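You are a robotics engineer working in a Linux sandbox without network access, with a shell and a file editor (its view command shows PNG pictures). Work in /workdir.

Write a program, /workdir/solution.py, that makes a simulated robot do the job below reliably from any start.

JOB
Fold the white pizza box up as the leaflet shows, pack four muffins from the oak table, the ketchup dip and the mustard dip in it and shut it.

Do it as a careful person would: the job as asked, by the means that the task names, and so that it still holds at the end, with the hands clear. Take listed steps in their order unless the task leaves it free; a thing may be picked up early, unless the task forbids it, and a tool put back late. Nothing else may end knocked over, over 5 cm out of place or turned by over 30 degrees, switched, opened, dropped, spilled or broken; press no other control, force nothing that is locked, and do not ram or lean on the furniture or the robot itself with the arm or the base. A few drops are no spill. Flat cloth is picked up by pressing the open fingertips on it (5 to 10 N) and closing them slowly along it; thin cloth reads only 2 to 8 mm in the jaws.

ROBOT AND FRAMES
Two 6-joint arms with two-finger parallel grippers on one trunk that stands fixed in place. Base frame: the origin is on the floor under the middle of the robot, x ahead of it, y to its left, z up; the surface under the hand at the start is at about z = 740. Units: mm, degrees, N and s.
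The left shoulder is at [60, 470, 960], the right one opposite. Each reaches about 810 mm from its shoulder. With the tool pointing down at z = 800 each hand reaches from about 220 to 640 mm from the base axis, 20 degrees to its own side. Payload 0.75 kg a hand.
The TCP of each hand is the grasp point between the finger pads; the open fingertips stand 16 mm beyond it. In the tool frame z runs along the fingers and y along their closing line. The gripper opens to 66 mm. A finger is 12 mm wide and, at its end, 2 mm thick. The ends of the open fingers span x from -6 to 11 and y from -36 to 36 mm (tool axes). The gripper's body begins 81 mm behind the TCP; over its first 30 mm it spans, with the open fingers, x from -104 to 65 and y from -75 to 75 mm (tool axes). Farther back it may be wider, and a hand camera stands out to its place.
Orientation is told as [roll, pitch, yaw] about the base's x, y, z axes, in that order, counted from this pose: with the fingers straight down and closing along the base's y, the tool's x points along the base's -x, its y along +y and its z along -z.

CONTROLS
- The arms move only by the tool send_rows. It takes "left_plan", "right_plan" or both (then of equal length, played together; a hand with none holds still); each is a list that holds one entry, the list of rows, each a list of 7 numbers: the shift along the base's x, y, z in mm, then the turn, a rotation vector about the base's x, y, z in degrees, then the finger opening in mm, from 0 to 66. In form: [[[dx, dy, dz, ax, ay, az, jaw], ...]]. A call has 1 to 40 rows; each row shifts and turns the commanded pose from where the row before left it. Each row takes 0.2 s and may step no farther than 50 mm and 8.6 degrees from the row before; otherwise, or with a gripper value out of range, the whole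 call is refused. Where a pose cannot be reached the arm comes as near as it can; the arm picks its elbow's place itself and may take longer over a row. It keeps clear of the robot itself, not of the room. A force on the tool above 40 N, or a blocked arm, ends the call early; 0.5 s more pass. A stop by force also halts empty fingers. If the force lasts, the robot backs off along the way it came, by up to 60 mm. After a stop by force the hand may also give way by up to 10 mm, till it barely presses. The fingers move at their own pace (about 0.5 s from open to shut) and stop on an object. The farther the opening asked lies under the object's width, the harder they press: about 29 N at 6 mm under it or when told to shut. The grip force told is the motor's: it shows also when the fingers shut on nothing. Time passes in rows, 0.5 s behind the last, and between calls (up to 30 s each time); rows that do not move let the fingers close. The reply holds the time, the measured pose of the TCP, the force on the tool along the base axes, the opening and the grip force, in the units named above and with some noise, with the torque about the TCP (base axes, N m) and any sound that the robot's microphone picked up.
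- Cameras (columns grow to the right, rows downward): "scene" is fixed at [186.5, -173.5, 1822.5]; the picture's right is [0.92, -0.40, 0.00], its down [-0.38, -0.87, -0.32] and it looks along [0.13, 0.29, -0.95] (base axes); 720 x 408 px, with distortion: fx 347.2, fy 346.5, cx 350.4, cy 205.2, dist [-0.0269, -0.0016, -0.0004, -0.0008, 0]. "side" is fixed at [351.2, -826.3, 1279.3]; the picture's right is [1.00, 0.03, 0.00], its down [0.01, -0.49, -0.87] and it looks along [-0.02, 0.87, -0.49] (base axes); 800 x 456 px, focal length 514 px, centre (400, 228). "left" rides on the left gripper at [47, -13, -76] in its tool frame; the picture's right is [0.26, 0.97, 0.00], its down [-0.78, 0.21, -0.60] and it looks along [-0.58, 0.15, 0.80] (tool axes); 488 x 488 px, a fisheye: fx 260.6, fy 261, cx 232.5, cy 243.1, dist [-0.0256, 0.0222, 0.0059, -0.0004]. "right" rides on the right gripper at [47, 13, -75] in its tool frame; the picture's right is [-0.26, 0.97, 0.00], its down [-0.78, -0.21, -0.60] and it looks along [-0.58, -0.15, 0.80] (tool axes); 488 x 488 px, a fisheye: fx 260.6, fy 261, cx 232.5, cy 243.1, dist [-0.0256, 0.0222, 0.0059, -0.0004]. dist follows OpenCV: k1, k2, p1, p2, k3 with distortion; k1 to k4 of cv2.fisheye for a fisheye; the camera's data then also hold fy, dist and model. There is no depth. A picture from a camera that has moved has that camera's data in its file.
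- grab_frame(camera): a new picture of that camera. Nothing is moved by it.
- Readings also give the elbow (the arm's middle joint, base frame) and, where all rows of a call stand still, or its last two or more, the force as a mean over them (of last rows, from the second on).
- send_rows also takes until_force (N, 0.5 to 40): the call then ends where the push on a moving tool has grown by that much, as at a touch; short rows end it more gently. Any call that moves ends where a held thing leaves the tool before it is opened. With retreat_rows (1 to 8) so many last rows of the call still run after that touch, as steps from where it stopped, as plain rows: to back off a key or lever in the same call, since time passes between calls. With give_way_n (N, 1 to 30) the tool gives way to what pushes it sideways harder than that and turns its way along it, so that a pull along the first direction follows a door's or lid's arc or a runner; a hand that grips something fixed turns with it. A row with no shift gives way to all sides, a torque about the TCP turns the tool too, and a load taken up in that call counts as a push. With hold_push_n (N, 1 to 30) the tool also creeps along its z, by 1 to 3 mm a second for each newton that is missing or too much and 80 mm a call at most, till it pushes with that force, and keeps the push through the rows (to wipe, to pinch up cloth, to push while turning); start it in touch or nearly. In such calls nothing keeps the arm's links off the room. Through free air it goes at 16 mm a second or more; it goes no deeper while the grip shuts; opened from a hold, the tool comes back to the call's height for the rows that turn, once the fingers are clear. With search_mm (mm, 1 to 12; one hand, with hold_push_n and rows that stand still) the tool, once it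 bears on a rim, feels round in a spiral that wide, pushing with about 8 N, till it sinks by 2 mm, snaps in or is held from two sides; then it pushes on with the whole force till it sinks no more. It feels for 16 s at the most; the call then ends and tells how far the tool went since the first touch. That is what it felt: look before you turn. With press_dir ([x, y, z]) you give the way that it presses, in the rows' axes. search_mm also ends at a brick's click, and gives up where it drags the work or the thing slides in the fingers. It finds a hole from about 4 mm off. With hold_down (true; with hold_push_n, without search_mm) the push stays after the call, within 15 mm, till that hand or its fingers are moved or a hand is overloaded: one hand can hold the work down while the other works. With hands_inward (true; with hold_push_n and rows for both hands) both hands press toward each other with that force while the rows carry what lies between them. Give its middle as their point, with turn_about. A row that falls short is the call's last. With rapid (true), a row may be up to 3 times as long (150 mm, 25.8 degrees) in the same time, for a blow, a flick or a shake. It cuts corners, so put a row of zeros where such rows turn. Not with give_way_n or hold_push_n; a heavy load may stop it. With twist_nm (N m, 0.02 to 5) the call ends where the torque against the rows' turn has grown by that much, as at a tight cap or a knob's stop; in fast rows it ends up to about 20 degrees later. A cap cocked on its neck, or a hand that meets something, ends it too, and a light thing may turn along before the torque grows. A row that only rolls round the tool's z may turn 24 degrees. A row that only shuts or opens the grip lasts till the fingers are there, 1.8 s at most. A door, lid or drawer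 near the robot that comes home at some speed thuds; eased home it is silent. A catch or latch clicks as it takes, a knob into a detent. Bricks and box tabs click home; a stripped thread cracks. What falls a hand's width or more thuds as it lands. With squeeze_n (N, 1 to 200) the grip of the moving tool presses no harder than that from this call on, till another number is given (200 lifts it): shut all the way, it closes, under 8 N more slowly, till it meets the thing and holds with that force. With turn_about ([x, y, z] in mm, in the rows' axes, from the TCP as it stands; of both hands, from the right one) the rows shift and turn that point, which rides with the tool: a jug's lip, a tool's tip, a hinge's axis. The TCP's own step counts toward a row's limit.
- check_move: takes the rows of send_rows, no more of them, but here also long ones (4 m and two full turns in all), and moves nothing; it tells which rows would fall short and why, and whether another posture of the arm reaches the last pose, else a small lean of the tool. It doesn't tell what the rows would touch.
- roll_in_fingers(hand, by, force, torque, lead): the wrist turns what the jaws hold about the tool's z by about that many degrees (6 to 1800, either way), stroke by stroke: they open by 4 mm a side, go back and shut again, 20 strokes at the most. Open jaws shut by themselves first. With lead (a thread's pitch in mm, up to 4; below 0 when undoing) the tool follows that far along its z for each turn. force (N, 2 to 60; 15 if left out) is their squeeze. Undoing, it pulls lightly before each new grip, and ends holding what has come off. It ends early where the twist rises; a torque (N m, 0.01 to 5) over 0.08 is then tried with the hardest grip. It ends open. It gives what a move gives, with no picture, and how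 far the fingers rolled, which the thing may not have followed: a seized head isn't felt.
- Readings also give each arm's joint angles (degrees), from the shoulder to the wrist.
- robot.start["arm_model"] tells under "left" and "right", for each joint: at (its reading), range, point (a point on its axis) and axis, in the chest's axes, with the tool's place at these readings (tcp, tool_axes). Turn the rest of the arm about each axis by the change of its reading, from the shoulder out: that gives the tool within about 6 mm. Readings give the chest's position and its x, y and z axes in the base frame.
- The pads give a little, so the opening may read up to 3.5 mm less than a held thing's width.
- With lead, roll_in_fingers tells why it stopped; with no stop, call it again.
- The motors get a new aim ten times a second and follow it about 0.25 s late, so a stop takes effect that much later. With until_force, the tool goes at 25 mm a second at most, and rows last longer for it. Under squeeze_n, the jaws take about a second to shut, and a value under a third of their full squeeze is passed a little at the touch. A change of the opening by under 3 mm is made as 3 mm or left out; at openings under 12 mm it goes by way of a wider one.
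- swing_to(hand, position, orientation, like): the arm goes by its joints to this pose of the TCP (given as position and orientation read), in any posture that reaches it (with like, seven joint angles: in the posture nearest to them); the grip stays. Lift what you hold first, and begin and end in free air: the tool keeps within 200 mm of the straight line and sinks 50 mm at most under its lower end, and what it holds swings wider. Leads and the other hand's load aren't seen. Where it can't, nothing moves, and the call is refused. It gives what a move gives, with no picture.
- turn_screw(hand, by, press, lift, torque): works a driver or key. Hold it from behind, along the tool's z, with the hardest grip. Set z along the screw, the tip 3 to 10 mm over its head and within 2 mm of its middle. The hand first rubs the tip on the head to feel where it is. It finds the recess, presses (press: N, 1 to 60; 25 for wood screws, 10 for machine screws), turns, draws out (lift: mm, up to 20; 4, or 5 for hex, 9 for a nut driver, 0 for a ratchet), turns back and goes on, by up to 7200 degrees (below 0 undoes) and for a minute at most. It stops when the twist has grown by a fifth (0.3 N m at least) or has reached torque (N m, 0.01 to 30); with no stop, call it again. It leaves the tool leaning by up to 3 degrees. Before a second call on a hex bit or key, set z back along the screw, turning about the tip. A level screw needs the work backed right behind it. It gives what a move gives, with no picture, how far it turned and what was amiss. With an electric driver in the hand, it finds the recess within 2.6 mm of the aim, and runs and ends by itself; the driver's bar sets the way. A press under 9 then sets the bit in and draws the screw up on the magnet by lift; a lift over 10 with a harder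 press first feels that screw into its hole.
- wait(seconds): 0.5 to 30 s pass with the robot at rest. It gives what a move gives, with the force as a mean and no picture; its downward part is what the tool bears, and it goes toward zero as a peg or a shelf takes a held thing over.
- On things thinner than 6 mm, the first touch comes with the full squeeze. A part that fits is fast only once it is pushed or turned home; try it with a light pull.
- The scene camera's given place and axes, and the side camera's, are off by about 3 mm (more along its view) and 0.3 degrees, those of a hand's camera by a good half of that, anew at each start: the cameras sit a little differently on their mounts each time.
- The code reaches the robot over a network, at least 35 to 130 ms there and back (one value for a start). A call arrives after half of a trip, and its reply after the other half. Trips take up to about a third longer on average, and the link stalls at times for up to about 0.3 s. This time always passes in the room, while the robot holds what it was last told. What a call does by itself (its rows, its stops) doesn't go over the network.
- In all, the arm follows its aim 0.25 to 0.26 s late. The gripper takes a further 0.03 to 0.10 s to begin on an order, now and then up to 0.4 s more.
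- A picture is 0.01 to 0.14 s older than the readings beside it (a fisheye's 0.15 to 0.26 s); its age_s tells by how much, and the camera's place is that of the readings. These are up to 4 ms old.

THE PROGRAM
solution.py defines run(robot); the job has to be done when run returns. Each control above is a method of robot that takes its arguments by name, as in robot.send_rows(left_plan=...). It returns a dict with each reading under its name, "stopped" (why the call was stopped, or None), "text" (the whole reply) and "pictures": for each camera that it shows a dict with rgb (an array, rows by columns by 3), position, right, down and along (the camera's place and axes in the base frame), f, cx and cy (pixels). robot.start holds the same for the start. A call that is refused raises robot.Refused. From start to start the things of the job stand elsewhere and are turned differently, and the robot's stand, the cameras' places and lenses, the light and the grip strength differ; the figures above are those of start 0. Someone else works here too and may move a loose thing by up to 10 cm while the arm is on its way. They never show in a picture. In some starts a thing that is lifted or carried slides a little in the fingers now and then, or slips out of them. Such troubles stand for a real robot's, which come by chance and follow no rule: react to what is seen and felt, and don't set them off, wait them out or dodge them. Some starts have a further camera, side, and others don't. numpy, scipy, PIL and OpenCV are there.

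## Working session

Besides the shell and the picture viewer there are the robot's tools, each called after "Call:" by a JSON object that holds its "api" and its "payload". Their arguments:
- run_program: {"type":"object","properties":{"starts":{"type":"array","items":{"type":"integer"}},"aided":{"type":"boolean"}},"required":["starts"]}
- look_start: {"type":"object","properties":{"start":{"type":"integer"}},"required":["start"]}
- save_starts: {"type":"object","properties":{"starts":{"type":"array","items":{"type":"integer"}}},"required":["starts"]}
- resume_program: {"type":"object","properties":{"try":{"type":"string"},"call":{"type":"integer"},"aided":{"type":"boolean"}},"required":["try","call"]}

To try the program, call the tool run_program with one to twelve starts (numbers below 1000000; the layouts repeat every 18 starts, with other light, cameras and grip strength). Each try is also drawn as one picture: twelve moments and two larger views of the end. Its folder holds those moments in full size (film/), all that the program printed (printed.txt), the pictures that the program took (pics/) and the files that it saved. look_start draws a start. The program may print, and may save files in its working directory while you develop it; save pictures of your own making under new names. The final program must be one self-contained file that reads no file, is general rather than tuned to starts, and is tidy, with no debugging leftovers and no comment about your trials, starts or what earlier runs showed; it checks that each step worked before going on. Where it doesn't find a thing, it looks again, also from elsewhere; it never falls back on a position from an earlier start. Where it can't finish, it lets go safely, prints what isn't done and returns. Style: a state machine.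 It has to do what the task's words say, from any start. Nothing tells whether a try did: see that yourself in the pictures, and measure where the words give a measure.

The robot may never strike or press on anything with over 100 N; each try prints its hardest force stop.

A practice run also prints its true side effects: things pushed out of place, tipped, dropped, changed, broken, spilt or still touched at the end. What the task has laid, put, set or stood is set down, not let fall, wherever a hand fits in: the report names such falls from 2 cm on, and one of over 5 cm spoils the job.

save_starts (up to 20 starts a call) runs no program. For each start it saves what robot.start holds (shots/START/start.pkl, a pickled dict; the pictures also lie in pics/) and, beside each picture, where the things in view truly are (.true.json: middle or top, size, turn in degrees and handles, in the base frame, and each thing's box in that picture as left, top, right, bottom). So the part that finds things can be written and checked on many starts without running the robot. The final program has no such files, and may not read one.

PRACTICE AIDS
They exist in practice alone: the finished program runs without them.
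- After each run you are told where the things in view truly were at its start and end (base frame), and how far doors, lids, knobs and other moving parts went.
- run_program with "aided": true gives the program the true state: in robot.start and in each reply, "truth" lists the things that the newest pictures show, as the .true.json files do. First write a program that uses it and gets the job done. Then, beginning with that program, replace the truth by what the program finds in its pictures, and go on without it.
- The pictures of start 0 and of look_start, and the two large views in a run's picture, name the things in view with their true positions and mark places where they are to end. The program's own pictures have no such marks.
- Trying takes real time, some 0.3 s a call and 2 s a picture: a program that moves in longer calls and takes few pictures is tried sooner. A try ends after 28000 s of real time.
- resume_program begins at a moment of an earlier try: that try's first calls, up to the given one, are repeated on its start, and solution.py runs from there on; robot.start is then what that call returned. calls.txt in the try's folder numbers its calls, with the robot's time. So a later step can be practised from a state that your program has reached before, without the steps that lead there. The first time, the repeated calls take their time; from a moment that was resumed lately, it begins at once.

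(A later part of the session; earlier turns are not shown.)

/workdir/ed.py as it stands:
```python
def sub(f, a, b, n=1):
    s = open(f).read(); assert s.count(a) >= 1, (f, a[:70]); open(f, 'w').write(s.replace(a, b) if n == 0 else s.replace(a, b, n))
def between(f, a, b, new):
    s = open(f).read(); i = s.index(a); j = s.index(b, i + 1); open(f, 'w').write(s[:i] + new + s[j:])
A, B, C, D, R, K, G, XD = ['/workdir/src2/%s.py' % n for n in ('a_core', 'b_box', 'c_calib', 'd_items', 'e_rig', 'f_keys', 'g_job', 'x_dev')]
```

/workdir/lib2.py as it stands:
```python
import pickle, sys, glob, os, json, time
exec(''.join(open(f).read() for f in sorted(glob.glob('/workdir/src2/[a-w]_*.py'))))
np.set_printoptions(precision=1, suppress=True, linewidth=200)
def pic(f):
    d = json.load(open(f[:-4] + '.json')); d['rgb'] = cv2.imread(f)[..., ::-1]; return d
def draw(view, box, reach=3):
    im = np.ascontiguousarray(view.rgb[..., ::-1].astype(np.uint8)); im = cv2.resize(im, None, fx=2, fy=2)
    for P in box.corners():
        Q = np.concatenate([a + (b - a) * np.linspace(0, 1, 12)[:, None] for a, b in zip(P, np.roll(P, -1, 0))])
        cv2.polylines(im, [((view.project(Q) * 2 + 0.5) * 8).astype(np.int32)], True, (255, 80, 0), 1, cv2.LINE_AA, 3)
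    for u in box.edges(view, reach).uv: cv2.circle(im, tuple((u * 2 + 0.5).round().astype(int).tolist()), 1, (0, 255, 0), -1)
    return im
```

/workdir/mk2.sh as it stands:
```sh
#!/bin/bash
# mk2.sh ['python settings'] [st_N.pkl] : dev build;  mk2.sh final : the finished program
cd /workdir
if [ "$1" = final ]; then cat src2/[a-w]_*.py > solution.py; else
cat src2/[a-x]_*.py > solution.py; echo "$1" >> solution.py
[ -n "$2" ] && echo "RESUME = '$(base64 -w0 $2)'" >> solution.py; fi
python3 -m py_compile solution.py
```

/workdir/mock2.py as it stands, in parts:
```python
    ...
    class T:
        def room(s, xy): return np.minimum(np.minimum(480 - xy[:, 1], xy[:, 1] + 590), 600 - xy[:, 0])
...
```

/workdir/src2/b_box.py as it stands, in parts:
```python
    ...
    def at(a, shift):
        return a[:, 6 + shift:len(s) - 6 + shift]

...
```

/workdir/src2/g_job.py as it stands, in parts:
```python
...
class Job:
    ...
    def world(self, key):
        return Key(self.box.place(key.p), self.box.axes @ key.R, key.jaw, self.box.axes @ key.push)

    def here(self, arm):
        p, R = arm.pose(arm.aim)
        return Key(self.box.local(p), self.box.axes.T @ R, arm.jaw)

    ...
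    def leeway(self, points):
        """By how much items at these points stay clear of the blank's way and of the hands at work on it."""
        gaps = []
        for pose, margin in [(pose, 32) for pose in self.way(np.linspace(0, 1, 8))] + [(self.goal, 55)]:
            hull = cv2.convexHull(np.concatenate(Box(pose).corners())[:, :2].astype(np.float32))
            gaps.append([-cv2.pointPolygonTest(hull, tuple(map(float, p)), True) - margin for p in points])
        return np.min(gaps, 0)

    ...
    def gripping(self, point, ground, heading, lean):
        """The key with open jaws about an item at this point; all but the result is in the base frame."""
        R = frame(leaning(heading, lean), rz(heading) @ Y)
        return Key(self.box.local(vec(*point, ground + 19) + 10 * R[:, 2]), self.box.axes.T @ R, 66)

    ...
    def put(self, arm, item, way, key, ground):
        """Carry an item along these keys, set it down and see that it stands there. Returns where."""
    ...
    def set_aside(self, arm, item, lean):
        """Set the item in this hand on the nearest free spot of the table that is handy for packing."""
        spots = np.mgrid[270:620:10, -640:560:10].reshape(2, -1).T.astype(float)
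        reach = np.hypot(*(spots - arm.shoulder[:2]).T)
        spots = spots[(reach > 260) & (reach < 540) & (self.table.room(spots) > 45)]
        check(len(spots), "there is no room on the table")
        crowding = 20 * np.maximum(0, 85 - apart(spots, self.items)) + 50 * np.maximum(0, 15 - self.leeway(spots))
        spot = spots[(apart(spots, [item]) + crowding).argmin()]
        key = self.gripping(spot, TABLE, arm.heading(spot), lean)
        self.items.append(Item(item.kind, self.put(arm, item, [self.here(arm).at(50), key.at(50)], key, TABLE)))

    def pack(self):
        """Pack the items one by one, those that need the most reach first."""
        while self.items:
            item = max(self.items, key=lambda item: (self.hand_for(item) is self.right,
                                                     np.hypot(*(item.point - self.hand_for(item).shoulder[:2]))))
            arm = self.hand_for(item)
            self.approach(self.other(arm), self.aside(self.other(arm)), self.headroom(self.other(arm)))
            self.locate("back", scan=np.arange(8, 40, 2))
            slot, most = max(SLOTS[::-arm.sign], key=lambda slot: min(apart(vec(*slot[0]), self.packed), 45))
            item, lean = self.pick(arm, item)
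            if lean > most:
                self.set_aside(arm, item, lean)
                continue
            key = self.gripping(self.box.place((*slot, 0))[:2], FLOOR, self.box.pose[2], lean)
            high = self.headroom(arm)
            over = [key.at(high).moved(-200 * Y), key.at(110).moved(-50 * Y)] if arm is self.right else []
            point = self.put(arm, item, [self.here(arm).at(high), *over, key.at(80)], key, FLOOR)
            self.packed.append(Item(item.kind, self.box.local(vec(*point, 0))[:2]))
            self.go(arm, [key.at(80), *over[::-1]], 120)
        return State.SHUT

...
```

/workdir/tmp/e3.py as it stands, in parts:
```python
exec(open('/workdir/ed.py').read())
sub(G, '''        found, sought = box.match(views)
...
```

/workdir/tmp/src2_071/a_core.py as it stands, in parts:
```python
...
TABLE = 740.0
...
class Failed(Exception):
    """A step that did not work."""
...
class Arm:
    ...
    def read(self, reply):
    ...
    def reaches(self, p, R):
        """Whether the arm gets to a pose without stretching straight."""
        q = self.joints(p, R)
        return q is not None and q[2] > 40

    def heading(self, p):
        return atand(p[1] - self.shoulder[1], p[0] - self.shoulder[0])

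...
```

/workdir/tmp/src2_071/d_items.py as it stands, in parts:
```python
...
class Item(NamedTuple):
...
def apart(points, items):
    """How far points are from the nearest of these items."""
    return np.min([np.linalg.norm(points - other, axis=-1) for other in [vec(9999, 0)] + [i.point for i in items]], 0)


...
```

```bash
cd /workdir && for d in runs/07*; do echo "## $d $(grep -c '' $d/log.txt)"; grep -E 'left the tool|thud|heard|!!|packed' $d/log.txt | grep -v 'click' | cut -c1-150; done
```

```text
## runs/070_start12 356
!! FAILED 149 the right hand cannot reach [477 -34 778] 
!! FAILED 338 the right hand cannot reach [436 -8 907] 
 packed [('ketc', 53, -34), ('must', -2, -32), ('muff', 55, 35), ('muff', 1, 36), ('muff', -54, -34), ('muff', -54, 35)]
## runs/070_start13 131
!! FAILED 61 right hand out of reach, approached as far as the arm can: row 6 (row 6: the arm would meet the robot's body; short by 4.0 mm and 1.0 deg
!! FAILED 83 right hand out of reach, approached as far as the arm can: row 4 (row 4: the arm would meet the robot's body; short by 4.0 mm and 1.0 deg
!! FAILED 105 right hand out of reach, approached as far as the arm can: row 3 (row 3: the arm would meet the robot's body; short by 4.0 mm and 1.0 de
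!! FAILED 127 right hand out of reach, approached as far as the arm can: row 3 (row 3: the arm would meet the robot's body; short by 4.0 mm and 1.0 de
!! FAILED 149 right hand out of reach, approached as far as the arm can: row 2 (row 2: the arm would meet the robot's body; short by 3.0 mm and 0.0 de
## runs/070_start16 483
!! FAILED 327 the right hand cannot reach [435 -9 911] 
!! FAILED 348 the ketchup is gone from its place 
 packed [('must', 56, -33), ('ketc', -1, -33), ('muff', 57, 35), ('muff', 0, 37), ('muff', -54, -33), ('muff', -54, 35)]
!! FAILED 485 the lid does not stay shut 
!! FAILED 527 the box is not as it should be 
!! FAILED 554 the box is not as it should be 
!! FAILED 593 the lid does not stay shut 
!! FAILED 620 the box is not as it should be 
## runs/070_start9 391
!! FAILED 53 the mustard is gone from its place 
!! FAILED 145 the side does not stay upright 
!! FAILED 340 the box is not as it should be 
!! FAILED 358 the box is not as it should be 
 packed [('ketc', 57, -36), ('must', -3, -36), ('muff', 57, 33), ('muff', 0, 34), ('muff', -55, -34), ('muff', -54, 34)]
## runs/071_start11 371
!! FAILED 350 the ketchup is gone from its place 
 packed [('must', 56, -33), ('ketc', -1, -35), ('muff', 52, 37), ('muff', 0, 33), ('muff', -53, -33), ('muff', -54, 34)]
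## runs/071_start13 346
!! FAILED 62 stopped in row 10 (right hand): the force on the tool passed its limit at 40 N (the readings are from after the stop); the commanded pose
 packed [('must', 54, -35), ('ketc', -1, -36), ('muff', 55, 35), ('muff', 2, 34), ('muff', -54, -33), ('muff', -54, 34)]
## runs/071_start15 336
 packed [('ketc', 56, -34), ('must', 2, -34), ('muff', 54, 35), ('muff', 1, 36), ('muff', -52, -33), ('muff', -54, 36)]
## runs/071_start8 430
!! FAILED 77 stopped in row 20 (right hand): the force on the tool passed its limit at 40 N (the readings are from after the stop); the commanded pose
!! FAILED 100 stopped in row 5 (right hand): the force on the tool passed its limit at 40 N (the readings are from after the stop); the commanded pose
!! FAILED 206 the side slipped off the finger 
 packed [('ketc', 55, -33), ('must', -1, -33), ('muff', 56, 36), ('muff', 0, 34), ('muff', -54, -32), ('muff', -54, 37)]
## runs/072_start0 382
!! FAILED 142 the side does not stay upright 
 packed [('must', 54, -36), ('ketc', 1, -36), ('muff', 55, 34), ('muff', -1, 34), ('muff', -52, -36), ('muff', -55, 32)]
## runs/072_start1 358
 STOP 180 stopped in row 15 (left hand): the held thing left the tool; the commanded pose is now the measured one
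 STOP 181 stopped in row 4 (left hand): the held thing left the tool; the commanded pose is now the measured one
!! FAILED 183 the front wall is not doubled 
!! FAILED 384 the muffin is gone from its place 
 packed [('ketc', 56, -36), ('must', 1, -35), ('muff', 54, 34), ('muff', 0, 34), ('muff', -54, -34), ('muff', -54, 35)]
## runs/072_start2 332
 packed [('must', 56, -36), ('ketc', 1, -35), ('muff', 53, 36), ('muff', 1, 36), ('muff', -52, -31), ('muff', -55, 33)]
## runs/072_start3 359
!! FAILED 398 the muffin is gone from its place 
 packed [('ketc', 54, -34), ('must', 0, -33), ('muff', 55, 35), ('muff', 2, 35), ('muff', -55, -33), ('muff', -56, 34)]
## runs/072_start5 457
!! FAILED 73 stopped in row 4 (right hand): the force on the tool passed its limit at 40 N (the readings are from after the stop); the commanded pose 
 packed [('ketc', 54, -34), ('must', 0, -34), ('muff', 53, 34), ('muff', 1, 34), ('muff', -52, -35), ('muff', -53, 34)]
!! FAILED 457 the box is not as it should be 
!! FAILED 483 stopped in row 11 (right hand): the force on the tool passed its limit at 40 N (the readings are from after the stop); the commanded pos
!! FAILED 509 stopped in row 11 (right hand): the force on the tool passed its limit at 40 N (the readings are from after the stop); the commanded pos
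!! FAILED 545 stopped in row 11 (right hand): the force on the tool passed its limit at 40 N (the readings are from after the stop); the commanded pos
!! FAILED 571 stopped in row 11 (right hand): the force on the tool passed its limit at 40 N (the readings are from after the stop); the commanded pos
## runs/072_start6 332
 packed [('ketc', 54, -34), ('must', -2, -34), ('muff', 55, 39), ('muff', -1, 37), ('muff', -54, -32), ('muff', -54, 35)]
## runs/073_start5 29
## runs/074_start40 322
 packed [('must', 55, -34), ('ketc', 1, -32), ('muff', 54, 37), ('muff', 1, 36), ('muff', -54, -32), ('muff', -55, 37)]
## runs/074_start43 353
!! FAILED 347 the left hand cannot reach [586 328 793] 
 packed [('must', 55, -36), ('ketc', 1, -37), ('muff', 49, 33), ('muff', 1, 34), ('muff', -53, -34), ('muff', -54, 34)]
## runs/074_start46 332
 packed [('must', 58, -36), ('ketc', 0, -34), ('muff', 54, 37), ('muff', 1, 36), ('muff', -54, -34), ('muff', -53, 36)]
## runs/074_start50 332
 packed [('must', 54, -34), ('ketc', -1, -34), ('muff', 55, 34), ('muff', 0, 35), ('muff', -53, -33), ('muff', -55, 34)]
## runs/074_start52 356
!! FAILED 39 the muffin is gone from its place 
 packed [('must', 54, -33), ('ketc', -1, -33), ('muff', 52, 38), ('muff', 0, 34), ('muff', -52, -33), ('muff', -53, 36)]
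## runs/074_start53 332
 packed [('must', 53, -33), ('ketc', -2, -33), ('muff', 53, 39), ('muff', 2, 38), ('muff', -52, -33), ('muff', -55, 38)]
```

View /workdir/runs/074_start43/film.png

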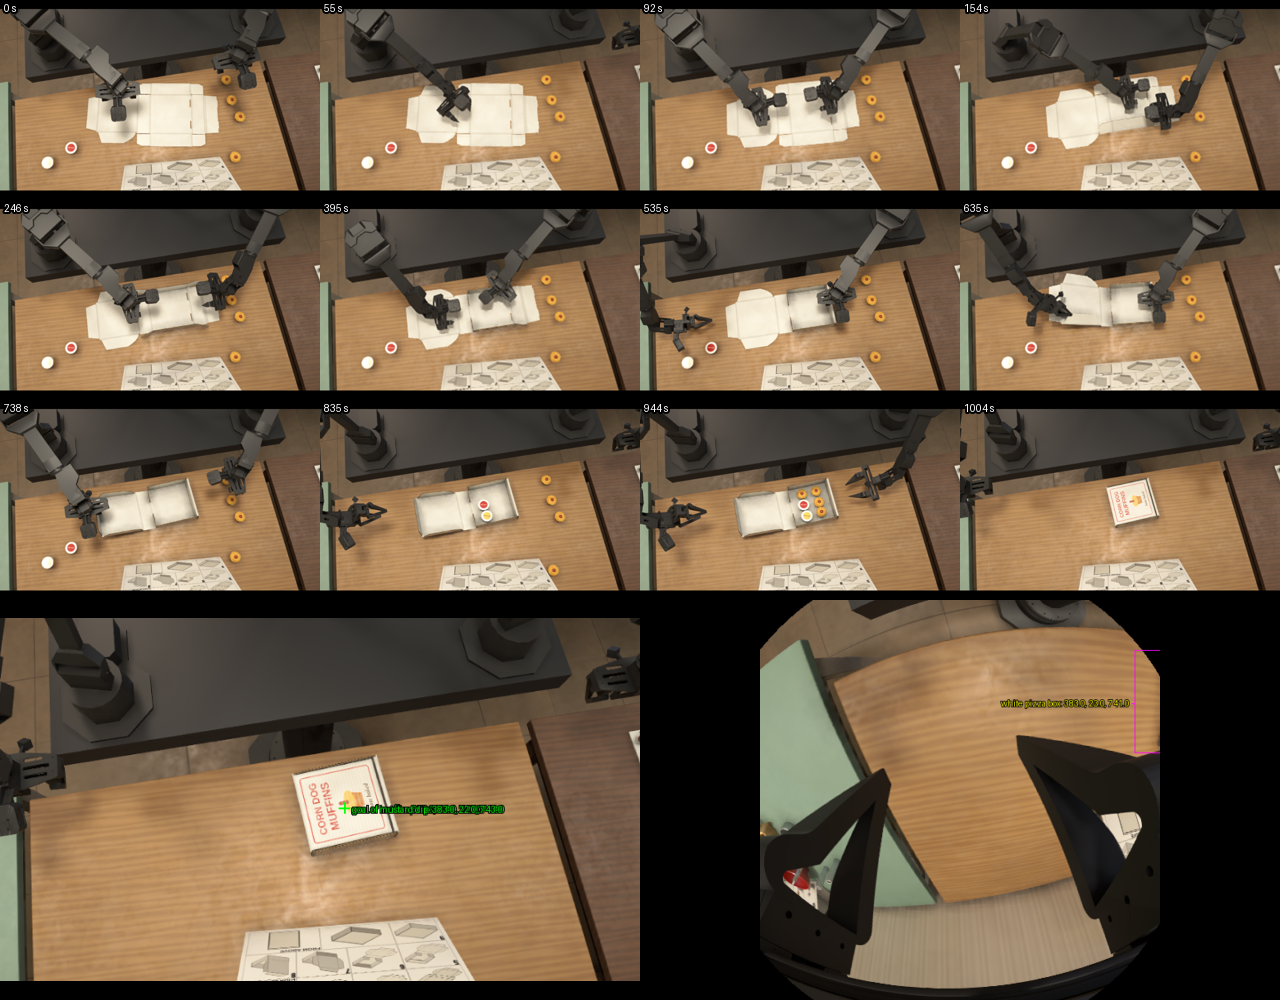

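```bash
cd /workdir && cp -r src2 tmp/src2_074 && cat > tmp/e1.py <<'EOF'
exec(open('/workdir/ed.py').read())
between(G, '        spots = np.mgrid[270:620:10', '    def pack(self):', '''        spots = np.mgrid[270:700:10, -640:560:10].reshape(2, -1).T.astype(float)
        reach = np.hypot(*(spots - arm.shoulder[:2]).T)
        crowding = 20 * np.maximum(0, 85 - apart(spots, self.items)) + 50 * np.maximum(0, 15 - self.leeway(spots))
        order = (apart(spots, [item]) + crowding + 5 * np.maximum(0, reach - 535)).argsort()
        for spot in spots[order][((reach > 260) & (self.table.room(spots) > 45))[order]]:
            key = self.gripping(spot, TABLE, arm.heading(spot), lean)
            if all(arm.reaches(*self.world(k)[:2]) for k in (key, key.at(80))):
                point = self.put(arm, item, [self.here(arm).at(50), key.at(50)], key, TABLE)
                return self.items.append(Item(item.kind, point))
        raise Failed("there is no room on the table")

''')
EOF
python3 tmp/e1.py && cat mock2.py | head -80; cat smoke.py
```

```text
"""Dry run of the job with ideal arms: reach and clearances.  python3 mock2.py [x ...]"""
exec(open('/workdir/lib2.py').read())
from scipy.spatial import cKDTree
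m = open('/workdir/mock.py').read(); exec(m[m.index('def boxpts'):m.index('class Mock')])
def dry(x, start=4, dy=0, dth=0, items=None, pose=None, first='FAR_SIDE', quiet=False):
    st = pickle.load(open(f'/workdir/shots/{start}/start.pkl', 'rb'))
    class Robot:
        class Refused(Exception): pass
    r = Robot(); r.start = st; job = Job(r); rig = job.rig; seen = set(); stats = dict(n=0, t=0)
    job.goal = vec(x, 10, 0); job.edge = 230; job.box = Box(pose if pose is not None else job.goal + (0, dy, dth))
    job.items = items or [Item('muffin', vec(*p)) for p in ((606, 378), (495, 370), (330, 407), (416, 418))] + [Item('ketchup', vec(380, -469)), Item('mustard', vec(643, -231))]
    class T:
        def room(s, xy): return np.minimum(np.minimum(480 - xy[:, 1], xy[:, 1] + 590), 600 - xy[:, 0])
    job.table = T()
    def where():
        f = sys._getframe(); out = []
        while f:
            if f.f_code.co_name in Job.__dict__ and f.f_code.co_name not in ('go', 'go_both'): out.append('%s:%d' % (f.f_code.co_name, f.f_lineno))
            f = f.f_back
        return ' '.join(out[::-1])
    def play(aims, **o):
        worst = dict(hands=999, table=999, platform=999); Q = []; stats['n'] += 1
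        for k in range(len(next(iter(aims.values())))):
            C = []; stats['t'] += 0.2
            for a in rig.arms:
                if a in aims: a.row(*aims[a][k]); a.q = a.aim; a.width = a.jaw; Q.append(a.aim)
                p, R = a.pose(a.aim); H = hand(a.jaw, a.sign); P = H @ R.T + p; C.append(P)
                worst['table'] = min(worst['table'], P[H[:, 2] < -20, 2].min() - 740)
                worst['platform'] = min(worst['platform'], np.hypot(np.maximum(P[:, 0] - 172, 0), np.maximum(P[:, 2] - 830, 0)).min())
            if k % 2 == 0: worst['hands'] = min(worst['hands'], cKDTree(C[0][::3]).query(C[1][::3])[0].min())
        bad = {k: round(v) for k, v in worst.items() if v < dict(hands=25, table=5, platform=15)[k]}; Q = np.array(Q)
        if Q[:, 4].min() < 12 or Q[:, 4].max() > 118: bad['j5'] = (round(Q[:, 4].min()), round(Q[:, 4].max()))
        if Q[:, 2].min() < 30: bad['j3'] = round(Q[:, 2].min())
        if np.abs(Q[:, 5]).max() > 163: bad['j6'] = round(np.abs(Q[:, 5]).max())
        if 'approach' not in where() and len(aims) == 1 and np.ptp(Q[:, 5]) > 175: bad['spin'] = round(np.ptp(Q[:, 5]))
        if bad and not quiet: print('  ', where(), bad)
    def swing(arm, key):
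        aim = arm.joints(key.p, key.R); globals()['check'](aim is not None, 'cannot reach swing'); arm.restart(aim); arm.q = aim
    def chk(c, t):
        if not c and 'reach' in t: print('   FAIL', where(), t); raise Failed(t)
    globals()['check'] = chk; rig.play = play; rig.swing = swing; rig.wait = lambda s: stats.update(t=stats['t'] + s); rig.look = lambda a=None: None; rig.allows = lambda a, k: a.reaches(k.p, k.R)
    job.locate = lambda *a, **k: None
    pick = job.pick
    def picking(arm, item): globals()['find_items'] = lambda *a: [Item(item.kind, item.point.copy())]; return pick(arm, item)
    put = job.put
    def putting(arm, item, way, key, ground): globals()['find_items'] = lambda *a: [Item(item.kind, job.world(key).p[:2])]; return put(arm, item, way, key, ground)
    job.put = putting; job.pick = picking; job.park(); state = State[first]
    if first == 'FAR_SIDE': job.align()  if not job.off_goal((4, 10, 2)) else None
    try:
        while state is not State.DONE and not (first != 'FAR_SIDE' and state is State.FAR_SIDE):
            if state in WORK: job.stage = state
            state = getattr(job, state.name.lower())()
    except Failed: pass
    print(x, dy, dth, state.name, stats['n'], round(stats['t']))
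    return job
if __name__ == '__main__':
    for x in sys.argv[1:] or ['392']: dry(float(x))
"""Runs solution.py against a stub that replays run 022's pictures: catches plain bugs."""
import pickle, os, glob, json, cv2, numpy as np
from scipy.spatial.transform import Rotation
os.makedirs('/workdir/tmp/mock', exist_ok=True); src = open('/workdir/solution.py').read(); os.chdir('/workdir/tmp/mock')
G = {}; exec(compile(src, 'solution.py', 'exec'), G)
st = pickle.load(open('/workdir/shots/4/start.pkl', 'rb')); truth = json.load(open('/workdir/shots/4/pics/000_scene.true.json'))['things']
def pic(f):
    d = json.load(open(f[:-4] + '.json')); d['rgb'] = cv2.imread(f)[..., ::-1]; return d
class Stub:
    class Refused(Exception): pass
    start = st
    def __init__(s):
        s.r = dict(st, truth=truth); s.k = dict(left=0, right=0); s.pose = {}; s.arm = {n: G['Arm'](n, st) for n in ('left', 'right')}
        for n in s.arm: s.pose[n] = (np.array(st[n + '_position']), s.arm[n].read_R)
    def reply(s):
        for n, (p, R) in s.pose.items():
            q = s.arm[n].solve(p + R @ G['TIP'], R)
            if q is not None: s.r.update({n + '_position': p, n + '_orientation': Rotation.from_matrix(R @ G['DOWN']).as_euler('xyz', degrees=True), n + '_joint angles': np.insert(q, 2, 0)})
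        s.r['text'] = ''; return dict(s.r)
    def send_rows(s, **k):
        json.dumps(k)
        for n in s.pose:
            for row in k.get(n + '_plan', [[]])[0]:
                p, R = s.pose[n]; s.pose[n] = (p + row[:3], G['turn'](row[3:6]) @ R); s.r[n + '_width'] = row[6]
        return s.reply()
    def swing_to(s, hand, position, orientation, like):
        s.pose[hand] = (np.array(position), Rotation.from_euler('xyz', orientation, degrees=True).as_matrix() @ G['DOWN']); return s.reply()
    def wait(s, seconds): return s.reply()
    def check_move(s, **k): json.dumps(k); return dict(text="")
    def grab_frame(s, camera):
        fs = sorted(glob.glob(f'/workdir/runs/022_start4/pics/*_{camera}.png'))[1:]
        if camera != 'scene': s.k[camera] += 1; fs = [fs[min(s.k[camera] - 1, len(fs) - 1)]]
        return dict(s.reply(), pictures={camera: pic(fs[0])})
G['run'](Stub())
if os.path.exists('log.txt'): os.system("grep -v '^ [0-9]* L' log.txt | head -${N:-12} | cut -c1-170; grep -A30 CRASH log.txt | cut -c1-170")
```

```bash
cd /workdir && ./mk2.sh 'VERBOSE = [s.name for s in State]' && python3 smoke.py | tail -3 && python3 mock2.py 400 | tail -5
```

```text
 fit 74 [402.7 114.2 -5 ] d [2.7 -0.8 0 ] 431/436
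== SURVEY call 74 t 0 
Could not find the muffins and the dips: not found: ketchup. Not done: fold up the far side, fold up the near side, fold in the back ears, fold in the front ears, fold up the front wall, roll the front wall over, press the tabs into their slots, fold up the back wall, fold in the lid's wings, fold in the lid's flap, pack the muffins and the dips, shut the lid.
   near_side:1211 fold_side:1235 {'hands': 22}
   near_side:1211 fold_side:1237 {'hands': 22}
   wings:1402 bend:1270 approach:1010 {'j6': 166}
   wings:1402 bend:1274 {'spin': 212}
400.0 0 0 DONE 193 631
```

Call:
{"api": "run_program", "payload": {"starts": [100,101,102,103,104,105,106,107,108,109,110,111], "aided": true}}

```text
start 100: the program ran to its end; ended at 1000 s after 456 calls; force stops 0; side effects: none; picture: runs/075_start100/film.png
truly, at the start (base frame, mm): white pizza box middle [347.0, 45.0, 741.0], turned -151.0 degrees; muffin middle [393.0, 314.0, 756.0], turned 35.0 degrees; white pizza box inside top [348.0, 44.0, 743.0], turned -151.0 degrees; muffin middle [618.0, 333.0, 756.0], turned 116.0 degrees; muffin middle [364.0, 424.0, 756.0], turned 2.0 degrees; muffin middle [268.0, 350.0, 756.0], turned -39.0 degrees; ketchup dip middle [316.0, -349.0, 755.0], turned 68.0 degrees; mustard dip middle [390.0, -469.0, 755.0], turned -54.0 degrees; white pizza box back wall middle [408.0, -64.0, 741.0], turned to 0.0 degrees (shut 90.0, open 0.0); white pizza box right back ear middle [303.0, -120.0, 742.0], turned to 0.0 degrees (shut 90.0, open 0.0); white pizza box right side middle [242.0, -14.0, 742.0], turned to 0.0 degrees (shut 90.0, open 0.0); white pizza box left back ear middle [512.0, -2.0, 742.0], turned to 0.0 degrees (shut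 90.0, open 0.0); white pizza box lid middle [468.0, -168.0, 742.0], turned to 0.0 degrees (shut 90.0, open 0.0); white pizza box left side middle [451.0, 105.0, 741.0], turned to 0.0 degrees (shut 90.0, open 0.0); white pizza box right lid wing middle [374.0, -225.0, 742.0], turned to 0.0 degrees (shut 90.0, open 0.0); white pizza box front wall middle [285.0, 154.0, 742.0], turned to 0.0 degrees (shut 90.0, open 0.0)
truly, at the end (base frame, mm): white pizza box middle [384.0, 26.0, 741.0], turned -177.0 degrees; muffin middle [438.0, 63.0, 759.0], turned 132.0 degrees; white pizza box inside top [384.0, 24.0, 743.0], turned -177.0 degrees; muffin middle [383.0, 62.0, 759.0], turned 62.0 degrees; muffin middle [333.0, -9.0, 759.0], turned 14.0 degrees; muffin middle [328.0, 62.0, 759.0], turned -7.0 degrees; ketchup dip middle [386.0, -8.0, 758.0], turned 46.0 degrees; mustard dip middle [440.0, -6.0, 758.0], turned -51.0 degrees; spindle middle [475.0, -830.0, 824.0], turned -90.0 degrees; spindle holder middle [475.0, -830.0, 754.0], turned -90.0 degrees
truly, parts that move: white pizza box back wall turns from 90 (shut) to 0 (open) degrees: 0 at the start, -2.5 to 90.4 on the way, 87.8 at the end; white pizza box right back ear turns from 90 (shut) to 0 (open) degrees: 0 at the start, -27.9 to 148.9 on the way, 89.5 at the end; white pizza box right side turns from 90 (shut) to 0 (open) degrees: 0 at the start, 0 to 146.8 on the way, 89.5 at the end; white pizza box left back ear turns from 90 (shut) to 0 (open) degrees: 0 at the start, -18.4 to 149.2 on the way, 89.5 at the end; white pizza box lid turns from 90 (shut) to 0 (open) degrees: 0 at the start, -3.7 to 93.4 on the way, 93.4 at the end; white pizza box left side turns from 90 (shut) to 0 (open) degrees: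 0 at the start, 0 to 149.4 on the way, 89.8 at the end; white pizza box right lid wing turns from 90 (shut) to 0 (open) degrees: 0 at the start, 0 to 147.7 on the way, 88.2 at the end; white pizza box front wall turns from 90 (shut) to 0 (open) degrees: 0 at the start, -0.1 to 90.4 on the way, 89.5 at the end
The box is folded, packed and shut.

start 101: the program ran to its end; ended at 1093 s after 513 calls; force stops 0; side effects: none; picture: runs/075_start101/film.png
truly, at the start (base frame, mm): white pizza box middle [459.0, -15.0, 741.0], turned -170.0 degrees; muffin middle [497.0, 273.0, 756.0], turned 61.0 degrees; white pizza box inside top [460.0, -17.0, 743.0], turned -170.0 degrees; muffin middle [684.0, 236.0, 756.0], turned 75.0 degrees; muffin middle [301.0, 244.0, 756.0], turned -57.0 degrees; muffin middle [381.0, 267.0, 756.0], turned 14.0 degrees; ketchup dip middle [300.0, -363.0, 755.0], turned 75.0 degrees; mustard dip middle [444.0, -500.0, 755.0], turned -125.0 degrees; white pizza box right back ear middle [363.0, -157.0, 741.0], turned to 0.0 degrees (shut 90.0, open 0.0); white pizza box right side middle [341.0, -36.0, 741.0], turned to 0.0 degrees (shut 90.0, open 0.0); white pizza box back wall middle [481.0, -138.0, 741.0], turned to -0.0 degrees (shut 90.0, open 0.0); white pizza box right front ear middle [320.0, 85.0, 741.0], turned to -0.0 degrees (shut 90.0, open 0.0); white pizza box right lid wing middle [395.0, -279.0, 741.0], turned to 0.0 degrees (shut 90.0, open 0.0); white pizza box inner wall middle [427.0, 171.0, 741.0], turned to -0.0 degrees (shut 90.0, open 0.0); white pizza box wall top middle [432.0, 140.0, 741.0], turned to -0.0 degrees (shut 90.0, open 0.0); white pizza box front wall middle [438.0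, 108.0, 741.0], turned to -0.0 degrees (shut 90.0, open 0.0)
truly, at the end (base frame, mm): white pizza box middle [381.0, 28.0, 741.0], turned -176.0 degrees; muffin middle [378.0, 65.0, 759.0], turned 96.0 degrees; white pizza box inside top [381.0, 27.0, 743.0], turned -176.0 degrees; muffin middle [331.0, -6.0, 759.0], turned 52.0 degrees; muffin middle [327.0, 59.0, 759.0], turned -7.0 degrees; muffin middle [434.0, 68.0, 759.0], turned 101.0 degrees; ketchup dip middle [382.0, -5.0, 758.0], turned 54.0 degrees; mustard dip middle [439.0, -1.0, 758.0], turned -114.0 degrees
truly, parts that move: white pizza box right back ear turns from 90 (shut) to 0 (open) degrees: 0 at the start, -24.8 to 149.3 on the way, 89.5 at the end; white pizza box right side turns from 90 (shut) to 0 (open) degrees: 0 at the start, 0 to 145.3 on the way, 89.5 at the end; white pizza box back wall turns from 90 (shut) to 0 (open) degrees: -0 at the start, -1.9 to 90.4 on the way, 87.9 at the end; white pizza box right front ear turns from 90 (shut) to 0 (open) degrees: -0 at the start, -24.9 to 148.9 on the way, 89.6 at the end; white pizza box right lid wing turns from 90 (shut) to 0 (open) degrees: 0 at the start, -0.2 to 145.7 on the way, 88.2 at the end; white pizza box inner wall turns from 90 (shut) to 0 (open) degrees: -0 at the start, -0 to 109.5 on the way, 90.4 at the end; white pizza box wall top turns from 90 (shut) to 0 (open) degrees: -0 at the start, -0 to 96.8 on the way, 88.9 at the end; white pizza box front wall turns from 90 (shut) to 0 (open) degrees: -0 at the start, -0.1 to 90.4 on the way, 89.5 at the end
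The box is folded, packed and shut.

start 102: the program ran to its end; ended at 1010 s after 446 calls; force stops 0; side effects: none; picture: runs/075_start102/film.png
truly, at the start (base frame, mm): white pizza box middle [385.0, 121.0, 741.0], turned -164.0 degrees; muffin middle [571.0, 278.0, 756.0], turned 50.0 degrees; white pizza box inside top [385.0, 119.0, 743.0], turned -164.0 degrees; muffin middle [573.0, 392.0, 756.0], turned 145.0 degrees; muffin middle [393.0, 402.0, 756.0], turned 9.0 degrees; muffin middle [299.0, 394.0, 756.0], turned -26.0 degrees; ketchup dip middle [334.0, -292.0, 755.0], turned -6.0 degrees; mustard dip middle [317.0, -419.0, 755.0], turned 23.0 degrees; white pizza box inner wall middle [333.0, 302.0, 741.0], turned to -0.0 degrees (shut 90.0, open 0.0); white pizza box wall top middle [341.0, 272.0, 741.0], turned to -0.0 degrees (shut 90.0, open 0.0); white pizza box left front ear middle [466.0, 272.0, 741.0], turned to -0.0 degrees (shut 90.0, open 0.0); white pizza box front wall middle [350.0, 241.0, 741.0], turned to -0.0 degrees (shut 90.0, open 0.0); white pizza box right back ear middle [304.0, -30.0, 741.0], turned to 0.0 degrees (shut 90.0, open 0.0); white pizza box right side middle [270.0, 87.0, 741.0], turned to 0.0 degrees (shut 90.0, open 0.0); white pizza box back wall middle [420.0, 0.0, 741.0], turned to -0.0 degrees (shut 90.0, open 0.0); white pizza box left side middle [500.0, 154.0, 741.0], turned to 0.0 degrees (shut 90.0, open 0.0)
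truly, at the end (base frame, mm): white pizza box middle [379.0, 25.0, 741.0], turned -177.0 degrees; muffin middle [431.0, 63.0, 759.0], turned 75.0 degrees; white pizza box inside top [379.0, 23.0, 743.0], turned -177.0 degrees; muffin middle [380.0, 62.0, 759.0], turned 156.0 degrees; muffin middle [328.0, -8.0, 759.0], turned 24.0 degrees; muffin middle [324.0, 58.0, 759.0], turned -6.0 degrees; ketchup dip middle [434.0, -5.0, 758.0], turned -36.0 degrees; mustard dip middle [380.0, -8.0, 758.0], turned 14.0 degrees; spindle middle [525.0, -830.0, 824.0], turned -90.0 degrees; spindle holder middle [525.0, -830.0, 754.0], turned -90.0 degrees
truly, parts that move: white pizza box inner wall turns from 90 (shut) to 0 (open) degrees: -0 at the start, -0 to 110 on the way, 91 at the end; white pizza box wall top turns from 90 (shut) to 0 (open) degrees: -0 at the start, -0 to 97 on the way, 88.2 at the end; white pizza box left front ear turns from 90 (shut) to 0 (open) degrees: -0 at the start, -34.3 to 148.5 on the way, 89.6 at the end; white pizza box front wall turns from 90 (shut) to 0 (open) degrees: -0 at the start, -0.1 to 90.4 on the way, 89.5 at the end; white pizza box right back ear turns from 90 (shut) to 0 (open) degrees: 0 at the start, -27.9 to 148.9 on the way, 89.5 at the end; white pizza box right side turns from 90 (shut) to 0 (open) degrees: 0 at the start, 0 to 146.5 on the way, 90.1 at the end; white pizza box back wall turns from 90 (shut) to 0 (open) degrees: -0 at the start, -2.6 to 90.4 on the way, 87.8 at the end; white pizza box left side turns from 90 (shut) to 0 (open) degrees: 0 at the start, 0 to 148.4 on the way, 89.6 at the end
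The box is folded, packed and shut.

start 103: the program ran to its end; ended at 977 s after 435 calls; force stops 0; side effects: none; picture: runs/075_start103/film.png
truly, at the start (base frame, mm): white pizza box middle [332.0, 71.0, 741.0], turned 159.0 degrees; muffin middle [538.0, 335.0, 756.0], turned 98.0 degrees; white pizza box inside top [332.0, 69.0, 743.0], turned 159.0 degrees; muffin middle [426.0, 337.0, 756.0], turned 51.0 degrees; muffin middle [331.0, 352.0, 756.0], turned -3.0 degrees; muffin middle [257.0, 330.0, 756.0], turned -13.0 degrees; ketchup dip middle [346.0, -394.0, 755.0], turned 49.0 degrees; mustard dip middle [468.0, -444.0, 755.0], turned 124.0 degrees; white pizza box inner wall middle [399.0, 248.0, 741.0], turned to -0.0 degrees (shut 90.0, open 0.0); white pizza box wall top middle [387.0, 218.0, 741.0], turned to -0.0 degrees (shut 90.0, open 0.0); white pizza box front wall middle [376.0, 188.0, 741.0], turned to -0.0 degrees (shut 90.0, open 0.0); white pizza box right front ear middle [263.0, 228.0, 741.0], turned to -0.0 degrees (shut 90.0, open 0.0); white pizza box left front ear middle [488.0, 144.0, 741.0], turned to -0.0 degrees (shut 90.0, open 0.0); white pizza box back wall middle [288.0, -46.0, 741.0], turned to -0.0 degrees (shut 90.0, open 0.0); white pizza box lid middle [246.0, -159.0, 741.0], turned to 0.0 degrees (shut 90.0, open 0.0); white pizza box left back ear middle [402.0, -86.0, 741.0], turned to 0.0 degrees (shut 90.0, open 0.0)
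truly, at the end (base frame, mm): white pizza box middle [383.0, 22.0, 741.0], turned -177.0 degrees; muffin middle [436.0, 58.0, 759.0], turned 117.0 degrees; white pizza box inside top [383.0, 21.0, 743.0], turned -177.0 degrees; muffin middle [383.0, 58.0, 759.0], turned 75.0 degrees; muffin middle [331.0, -13.0, 759.0], turned 24.0 degrees; muffin middle [328.0, 53.0, 759.0], turned 27.0 degrees; ketchup dip middle [385.0, -12.0, 758.0], turned 38.0 degrees; mustard dip middle [440.0, -11.0, 758.0], turned 123.0 degrees; spindle middle [475.0, -880.0, 824.0], turned -90.0 degrees
truly, parts that move: white pizza box inner wall turns from 90 (shut) to 0 (open) degrees: -0 at the start, -0 to 110 on the way, 89.7 at the end; white pizza box wall top turns from 90 (shut) to 0 (open) degrees: -0 at the start, -0 to 96.7 on the way, 89.6 at the end; white pizza box front wall turns from 90 (shut) to 0 (open) degrees: -0 at the start, -0.1 to 90.4 on the way, 89.5 at the end; white pizza box right front ear turns from 90 (shut) to 0 (open) degrees: -0 at the start, -27.9 to 149.1 on the way, 89.6 at the end; white pizza box left front ear turns from 90 (shut) to 0 (open) degrees: -0 at the start, -34 to 149.1 on the way, 89.6 at the end; white pizza box back wall turns from 90 (shut) to 0 (open) degrees: -0 at the start, -1.6 to 90.4 on the way, 87.8 at the end; white pizza box lid turns from 90 (shut) to 0 (open) degrees: 0 at the start, -3.3 to 93.3 on the way, 93.3 at the end; white pizza box left back ear turns from 90 (shut) to 0 (open) degrees: 0 at the start, -16.5 to 149.4 on the way, 89.5 at the end
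The box is folded, packed and shut.

start 104: the program ran to its end; ended at 970 s after 452 calls; force stops 0; side effects: none; picture: runs/075_start104/film.png
truly, at the start (base frame, mm): white pizza box middle [373.0, -10.0, 741.0], turned -168.0 degrees; muffin middle [585.0, 283.0, 756.0], turned 94.0 degrees; white pizza box inside top [374.0, -12.0, 743.0], turned -168.0 degrees; muffin middle [302.0, 253.0, 756.0], turned -33.0 degrees; muffin middle [389.0, 353.0, 756.0], turned 36.0 degrees; muffin middle [285.0, 335.0, 756.0], turned 7.0 degrees; ketchup dip middle [244.0, -380.0, 755.0], turned 104.0 degrees; mustard dip middle [349.0, -485.0, 755.0], turned -155.0 degrees; white pizza box inner wall middle [333.0, 174.0, 741.0], turned to -0.0 degrees (shut 90.0, open 0.0); white pizza box wall top middle [340.0, 143.0, 741.0], turned to -0.0 degrees (shut 90.0, open 0.0); white pizza box front wall middle [346.0, 112.0, 741.0], turned to -0.0 degrees (shut 90.0, open 0.0); white pizza box right back ear middle [283.0, -156.0, 741.0], turned to 0.0 degrees (shut 90.0, open 0.0); white pizza box back wall middle [401.0, -133.0, 741.0], turned to -0.0 degrees (shut 90.0, open 0.0); white pizza box left front ear middle [464.0, 135.0, 741.0], turned to -0.0 degrees (shut 90.0, open 0.0); white pizza box right side middle [256.0, -36.0, 741.0], turned to 0.0 degrees (shut 90.0, open 0.0); white pizza box right lid wing middle [320.0, -277.0, 741.0], turned to 0.0 degrees (shut 90.0, open 0.0)
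truly, at the end (base frame, mm): white pizza box middle [381.0, 19.0, 741.0], turned -177.0 degrees; muffin middle [329.0, -17.0, 759.0], turned 15.0 degrees; white pizza box inside top [381.0, 18.0, 743.0], turned -177.0 degrees; muffin middle [434.0, 57.0, 759.0], turned 118.0 degrees; muffin middle [378.0, 54.0, 759.0], turned 60.0 degrees; muffin middle [323.0, 51.0, 759.0], turned 42.0 degrees; ketchup dip middle [382.0, -15.0, 758.0], turned 140.0 degrees; mustard dip middle [437.0, -11.0, 758.0], turned -149.0 degrees; spindle middle [475.0, -880.0, 824.0], turned -90.0 degrees; spindle holder middle [475.0, -880.0, 754.0], turned -90.0 degrees
truly, parts that move: white pizza box inner wall turns from 90 (shut) to 0 (open) degrees: -0 at the start, -0 to 110 on the way, 90.9 at the end; white pizza box wall top turns from 90 (shut) to 0 (open) degrees: -0 at the start, -0 to 96.8 on the way, 88.4 at the end; white pizza box front wall turns from 90 (shut) to 0 (open) degrees: -0 at the start, -0.1 to 90.4 on the way, 89.5 at the end; white pizza box right back ear turns from 90 (shut) to 0 (open) degrees: 0 at the start, -25.3 to 149 on the way, 89.5 at the end; white pizza box back wall turns from 90 (shut) to 0 (open) degrees: -0 at the start, -2.3 to 90.4 on the way, 87.8 at the end; white pizza box left front ear turns from 90 (shut) to 0 (open) degrees: -0 at the start, -32.6 to 148.8 on the way, 89.6 at the end; white pizza box right side turns from 90 (shut) to 0 (open) degrees: 0 at the start, 0 to 145.5 on the way, 89.5 at the end; white pizza box right lid wing turns from 90 (shut) to 0 (open) degrees: 0 at the start, 0 to 147 on the way, 88.2 at the end
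The box is folded, packed and shut.

start 105: the program ran to its end; ended at 1000 s after 453 calls; force stops 0; side effects: none; picture: runs/075_start105/film.png
truly, at the start (base frame, mm): white pizza box middle [422.0, -30.0, 741.0], turned -173.0 degrees; muffin middle [662.0, 255.0, 756.0], turned 113.0 degrees; white pizza box inside top [422.0, -31.0, 743.0], turned -173.0 degrees; muffin middle [457.0, 275.0, 756.0], turned 17.0 degrees; muffin middle [367.0, 313.0, 756.0], turned -43.0 degrees; muffin middle [585.0, 175.0, 756.0], turned 77.0 degrees; ketchup dip middle [619.0, -491.0, 755.0], turned -178.0 degrees; mustard dip middle [541.0, -443.0, 755.0], turned 104.0 degrees; white pizza box inner wall middle [400.0, 158.0, 741.0], turned to -0.0 degrees (shut 90.0, open 0.0); white pizza box wall top middle [404.0, 126.0, 741.0], turned to -0.0 degrees (shut 90.0, open 0.0); white pizza box front wall middle [408.0, 95.0, 741.0], turned to -0.0 degrees (shut 90.0, open 0.0); white pizza box right front ear middle [289.0, 78.0, 741.0], turned to -0.0 degrees (shut 90.0, open 0.0); white pizza box left front ear middle [527.0, 106.0, 741.0], turned to -0.0 degrees (shut 90.0, open 0.0); white pizza box right back ear middle [317.0, -165.0, 741.0], turned to 0.0 degrees (shut 90.0, open 0.0); white pizza box right side middle [303.0, -44.0, 741.0], turned to 0.0 degrees (shut 90.0, open 0.0); white pizza box back wall middle [437.0, -154.0, 741.0], turned to -0.0 degrees (shut 90.0, open 0.0)
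truly, at the end (base frame, mm): white pizza box middle [380.0, 26.0, 741.0], turned -176.0 degrees; muffin middle [378.0, 62.0, 759.0], turned 110.0 degrees; white pizza box inside top [380.0, 25.0, 743.0], turned -176.0 degrees; muffin middle [330.0, -10.0, 759.0], turned 48.0 degrees; muffin middle [432.0, 65.0, 759.0], turned 137.0 degrees; muffin middle [323.0, 57.0, 759.0], turned -11.0 degrees; ketchup dip middle [438.0, -5.0, 758.0], turned -173.0 degrees; mustard dip middle [382.0, -8.0, 758.0], turned 112.0 degrees
truly, parts that move: white pizza box inner wall turns from 90 (shut) to 0 (open) degrees: -0 at the start, -0 to 109.6 on the way, 90.4 at the end; white pizza box wall top turns from 90 (shut) to 0 (open) degrees: -0 at the start, -0 to 96.9 on the way, 88.9 at the end; white pizza box front wall turns from 90 (shut) to 0 (open) degrees: -0 at the start, -0.1 to 90.4 on the way, 89.5 at the end; white pizza box right front ear turns from 90 (shut) to 0 (open) degrees: -0 at the start, -13.2 to 149.1 on the way, 89.6 at the end; white pizza box left front ear turns from 90 (shut) to 0 (open) degrees: -0 at the start, -37 to 148.7 on the way, 89.6 at the end; white pizza box right back ear turns from 90 (shut) to 0 (open) degrees: 0 at the start, -27.9 to 148.7 on the way, 89.5 at the end; white pizza box right side turns from 90 (shut) to 0 (open) degrees: 0 at the start, 0 to 146.8 on the way, 89.5 at the end; white pizza box back wall turns from 90 (shut) to 0 (open) degrees: -0 at the start, -2.2 to 90.4 on the way, 87.9 at the end
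The box is folded, packed and shut.

start 106: the program ran to its end; ended at 1079 s after 510 calls; force stops 0; side effects: none; picture: runs/075_start106/film.png
truly, at the start (base frame, mm): white pizza box middle [460.0, 38.0, 741.0], turned 172.0 degrees; muffin middle [617.0, 272.0, 756.0], turned 129.0 degrees; white pizza box inside top [460.0, 37.0, 743.0], turned 172.0 degrees; muffin middle [265.0, 222.0, 756.0], turned -3.0 degrees; muffin middle [256.0, 363.0, 756.0], turned -19.0 degrees; muffin middle [419.0, 312.0, 756.0], turned 56.0 degrees; ketchup dip middle [356.0, -483.0, 755.0], turned -23.0 degrees; mustard dip middle [440.0, -423.0, 755.0], turned 85.0 degrees; white pizza box right back ear middle [324.0, -66.0, 741.0], turned to 0.0 degrees (shut 90.0, open 0.0); white pizza box right front ear middle [358.0, 177.0, 741.0], turned to -0.0 degrees (shut 90.0, open 0.0); white pizza box right lid wing middle [316.0, -193.0, 741.0], turned to 0.0 degrees (shut 90.0, open 0.0); white pizza box right side middle [341.0, 55.0, 741.0], turned to 0.0 degrees (shut 90.0, open 0.0); white pizza box wall top middle [482.0, 194.0, 741.0], turned to -0.0 degrees (shut 90.0, open 0.0); white pizza box inner wall middle [487.0, 225.0, 741.0], turned to -0.0 degrees (shut 90.0, open 0.0); white pizza box front wall middle [478.0, 162.0, 741.0], turned to -0.0 degrees (shut 90.0, open 0.0); white pizza box back wall middle [442.0, -86.0, 741.0], turned to -0.0 degrees (shut 90.0, open 0.0)
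truly, at the end (base frame, mm): white pizza box middle [381.0, 23.0, 741.0], turned -178.0 degrees; muffin middle [328.0, -12.0, 759.0], turned 53.0 degrees; white pizza box inside top [381.0, 22.0, 743.0], turned -178.0 degrees; muffin middle [434.0, 60.0, 759.0], turned 151.0 degrees; muffin middle [381.0, 58.0, 759.0], turned 82.0 degrees; muffin middle [324.0, 56.0, 759.0], turned 14.0 degrees; ketchup dip middle [382.0, -10.0, 758.0], turned -18.0 degrees; mustard dip middle [436.0, -7.0, 758.0], turned 80.0 degrees; spindle middle [475.0, -880.0, 824.0], turned -90.0 degrees
truly, parts that move: white pizza box right back ear turns from 90 (shut) to 0 (open) degrees: 0 at the start, -49.9 to 148.7 on the way, 89.5 at the end; white pizza box right front ear turns from 90 (shut) to 0 (open) degrees: -0 at the start, -26.7 to 148.4 on the way, 89.6 at the end; white pizza box right lid wing turns from 90 (shut) to 0 (open) degrees: 0 at the start, 0 to 147.7 on the way, 88.2 at the end; white pizza box right side turns from 90 (shut) to 0 (open) degrees: 0 at the start, 0 to 152.3 on the way, 89.8 at the end; white pizza box wall top turns from 90 (shut) to 0 (open) degrees: -0 at the start, -0 to 96.8 on the way, 89.3 at the end; white pizza box inner wall turns from 90 (shut) to 0 (open) degrees: -0 at the start, -0 to 110.1 on the way, 90 at the end; white pizza box front wall turns from 90 (shut) to 0 (open) degrees: -0 at the start, -0.1 to 90.4 on the way, 89.5 at the end; white pizza box back wall turns from 90 (shut) to 0 (open) degrees: -0 at the start, -3.4 to 90.4 on the way, 87.9 at the end
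The box is folded, packed and shut.

start 107: the program ran to its end; ended at 968 s after 452 calls; force stops 0; side effects: none; picture: runs/075_start107/film.png
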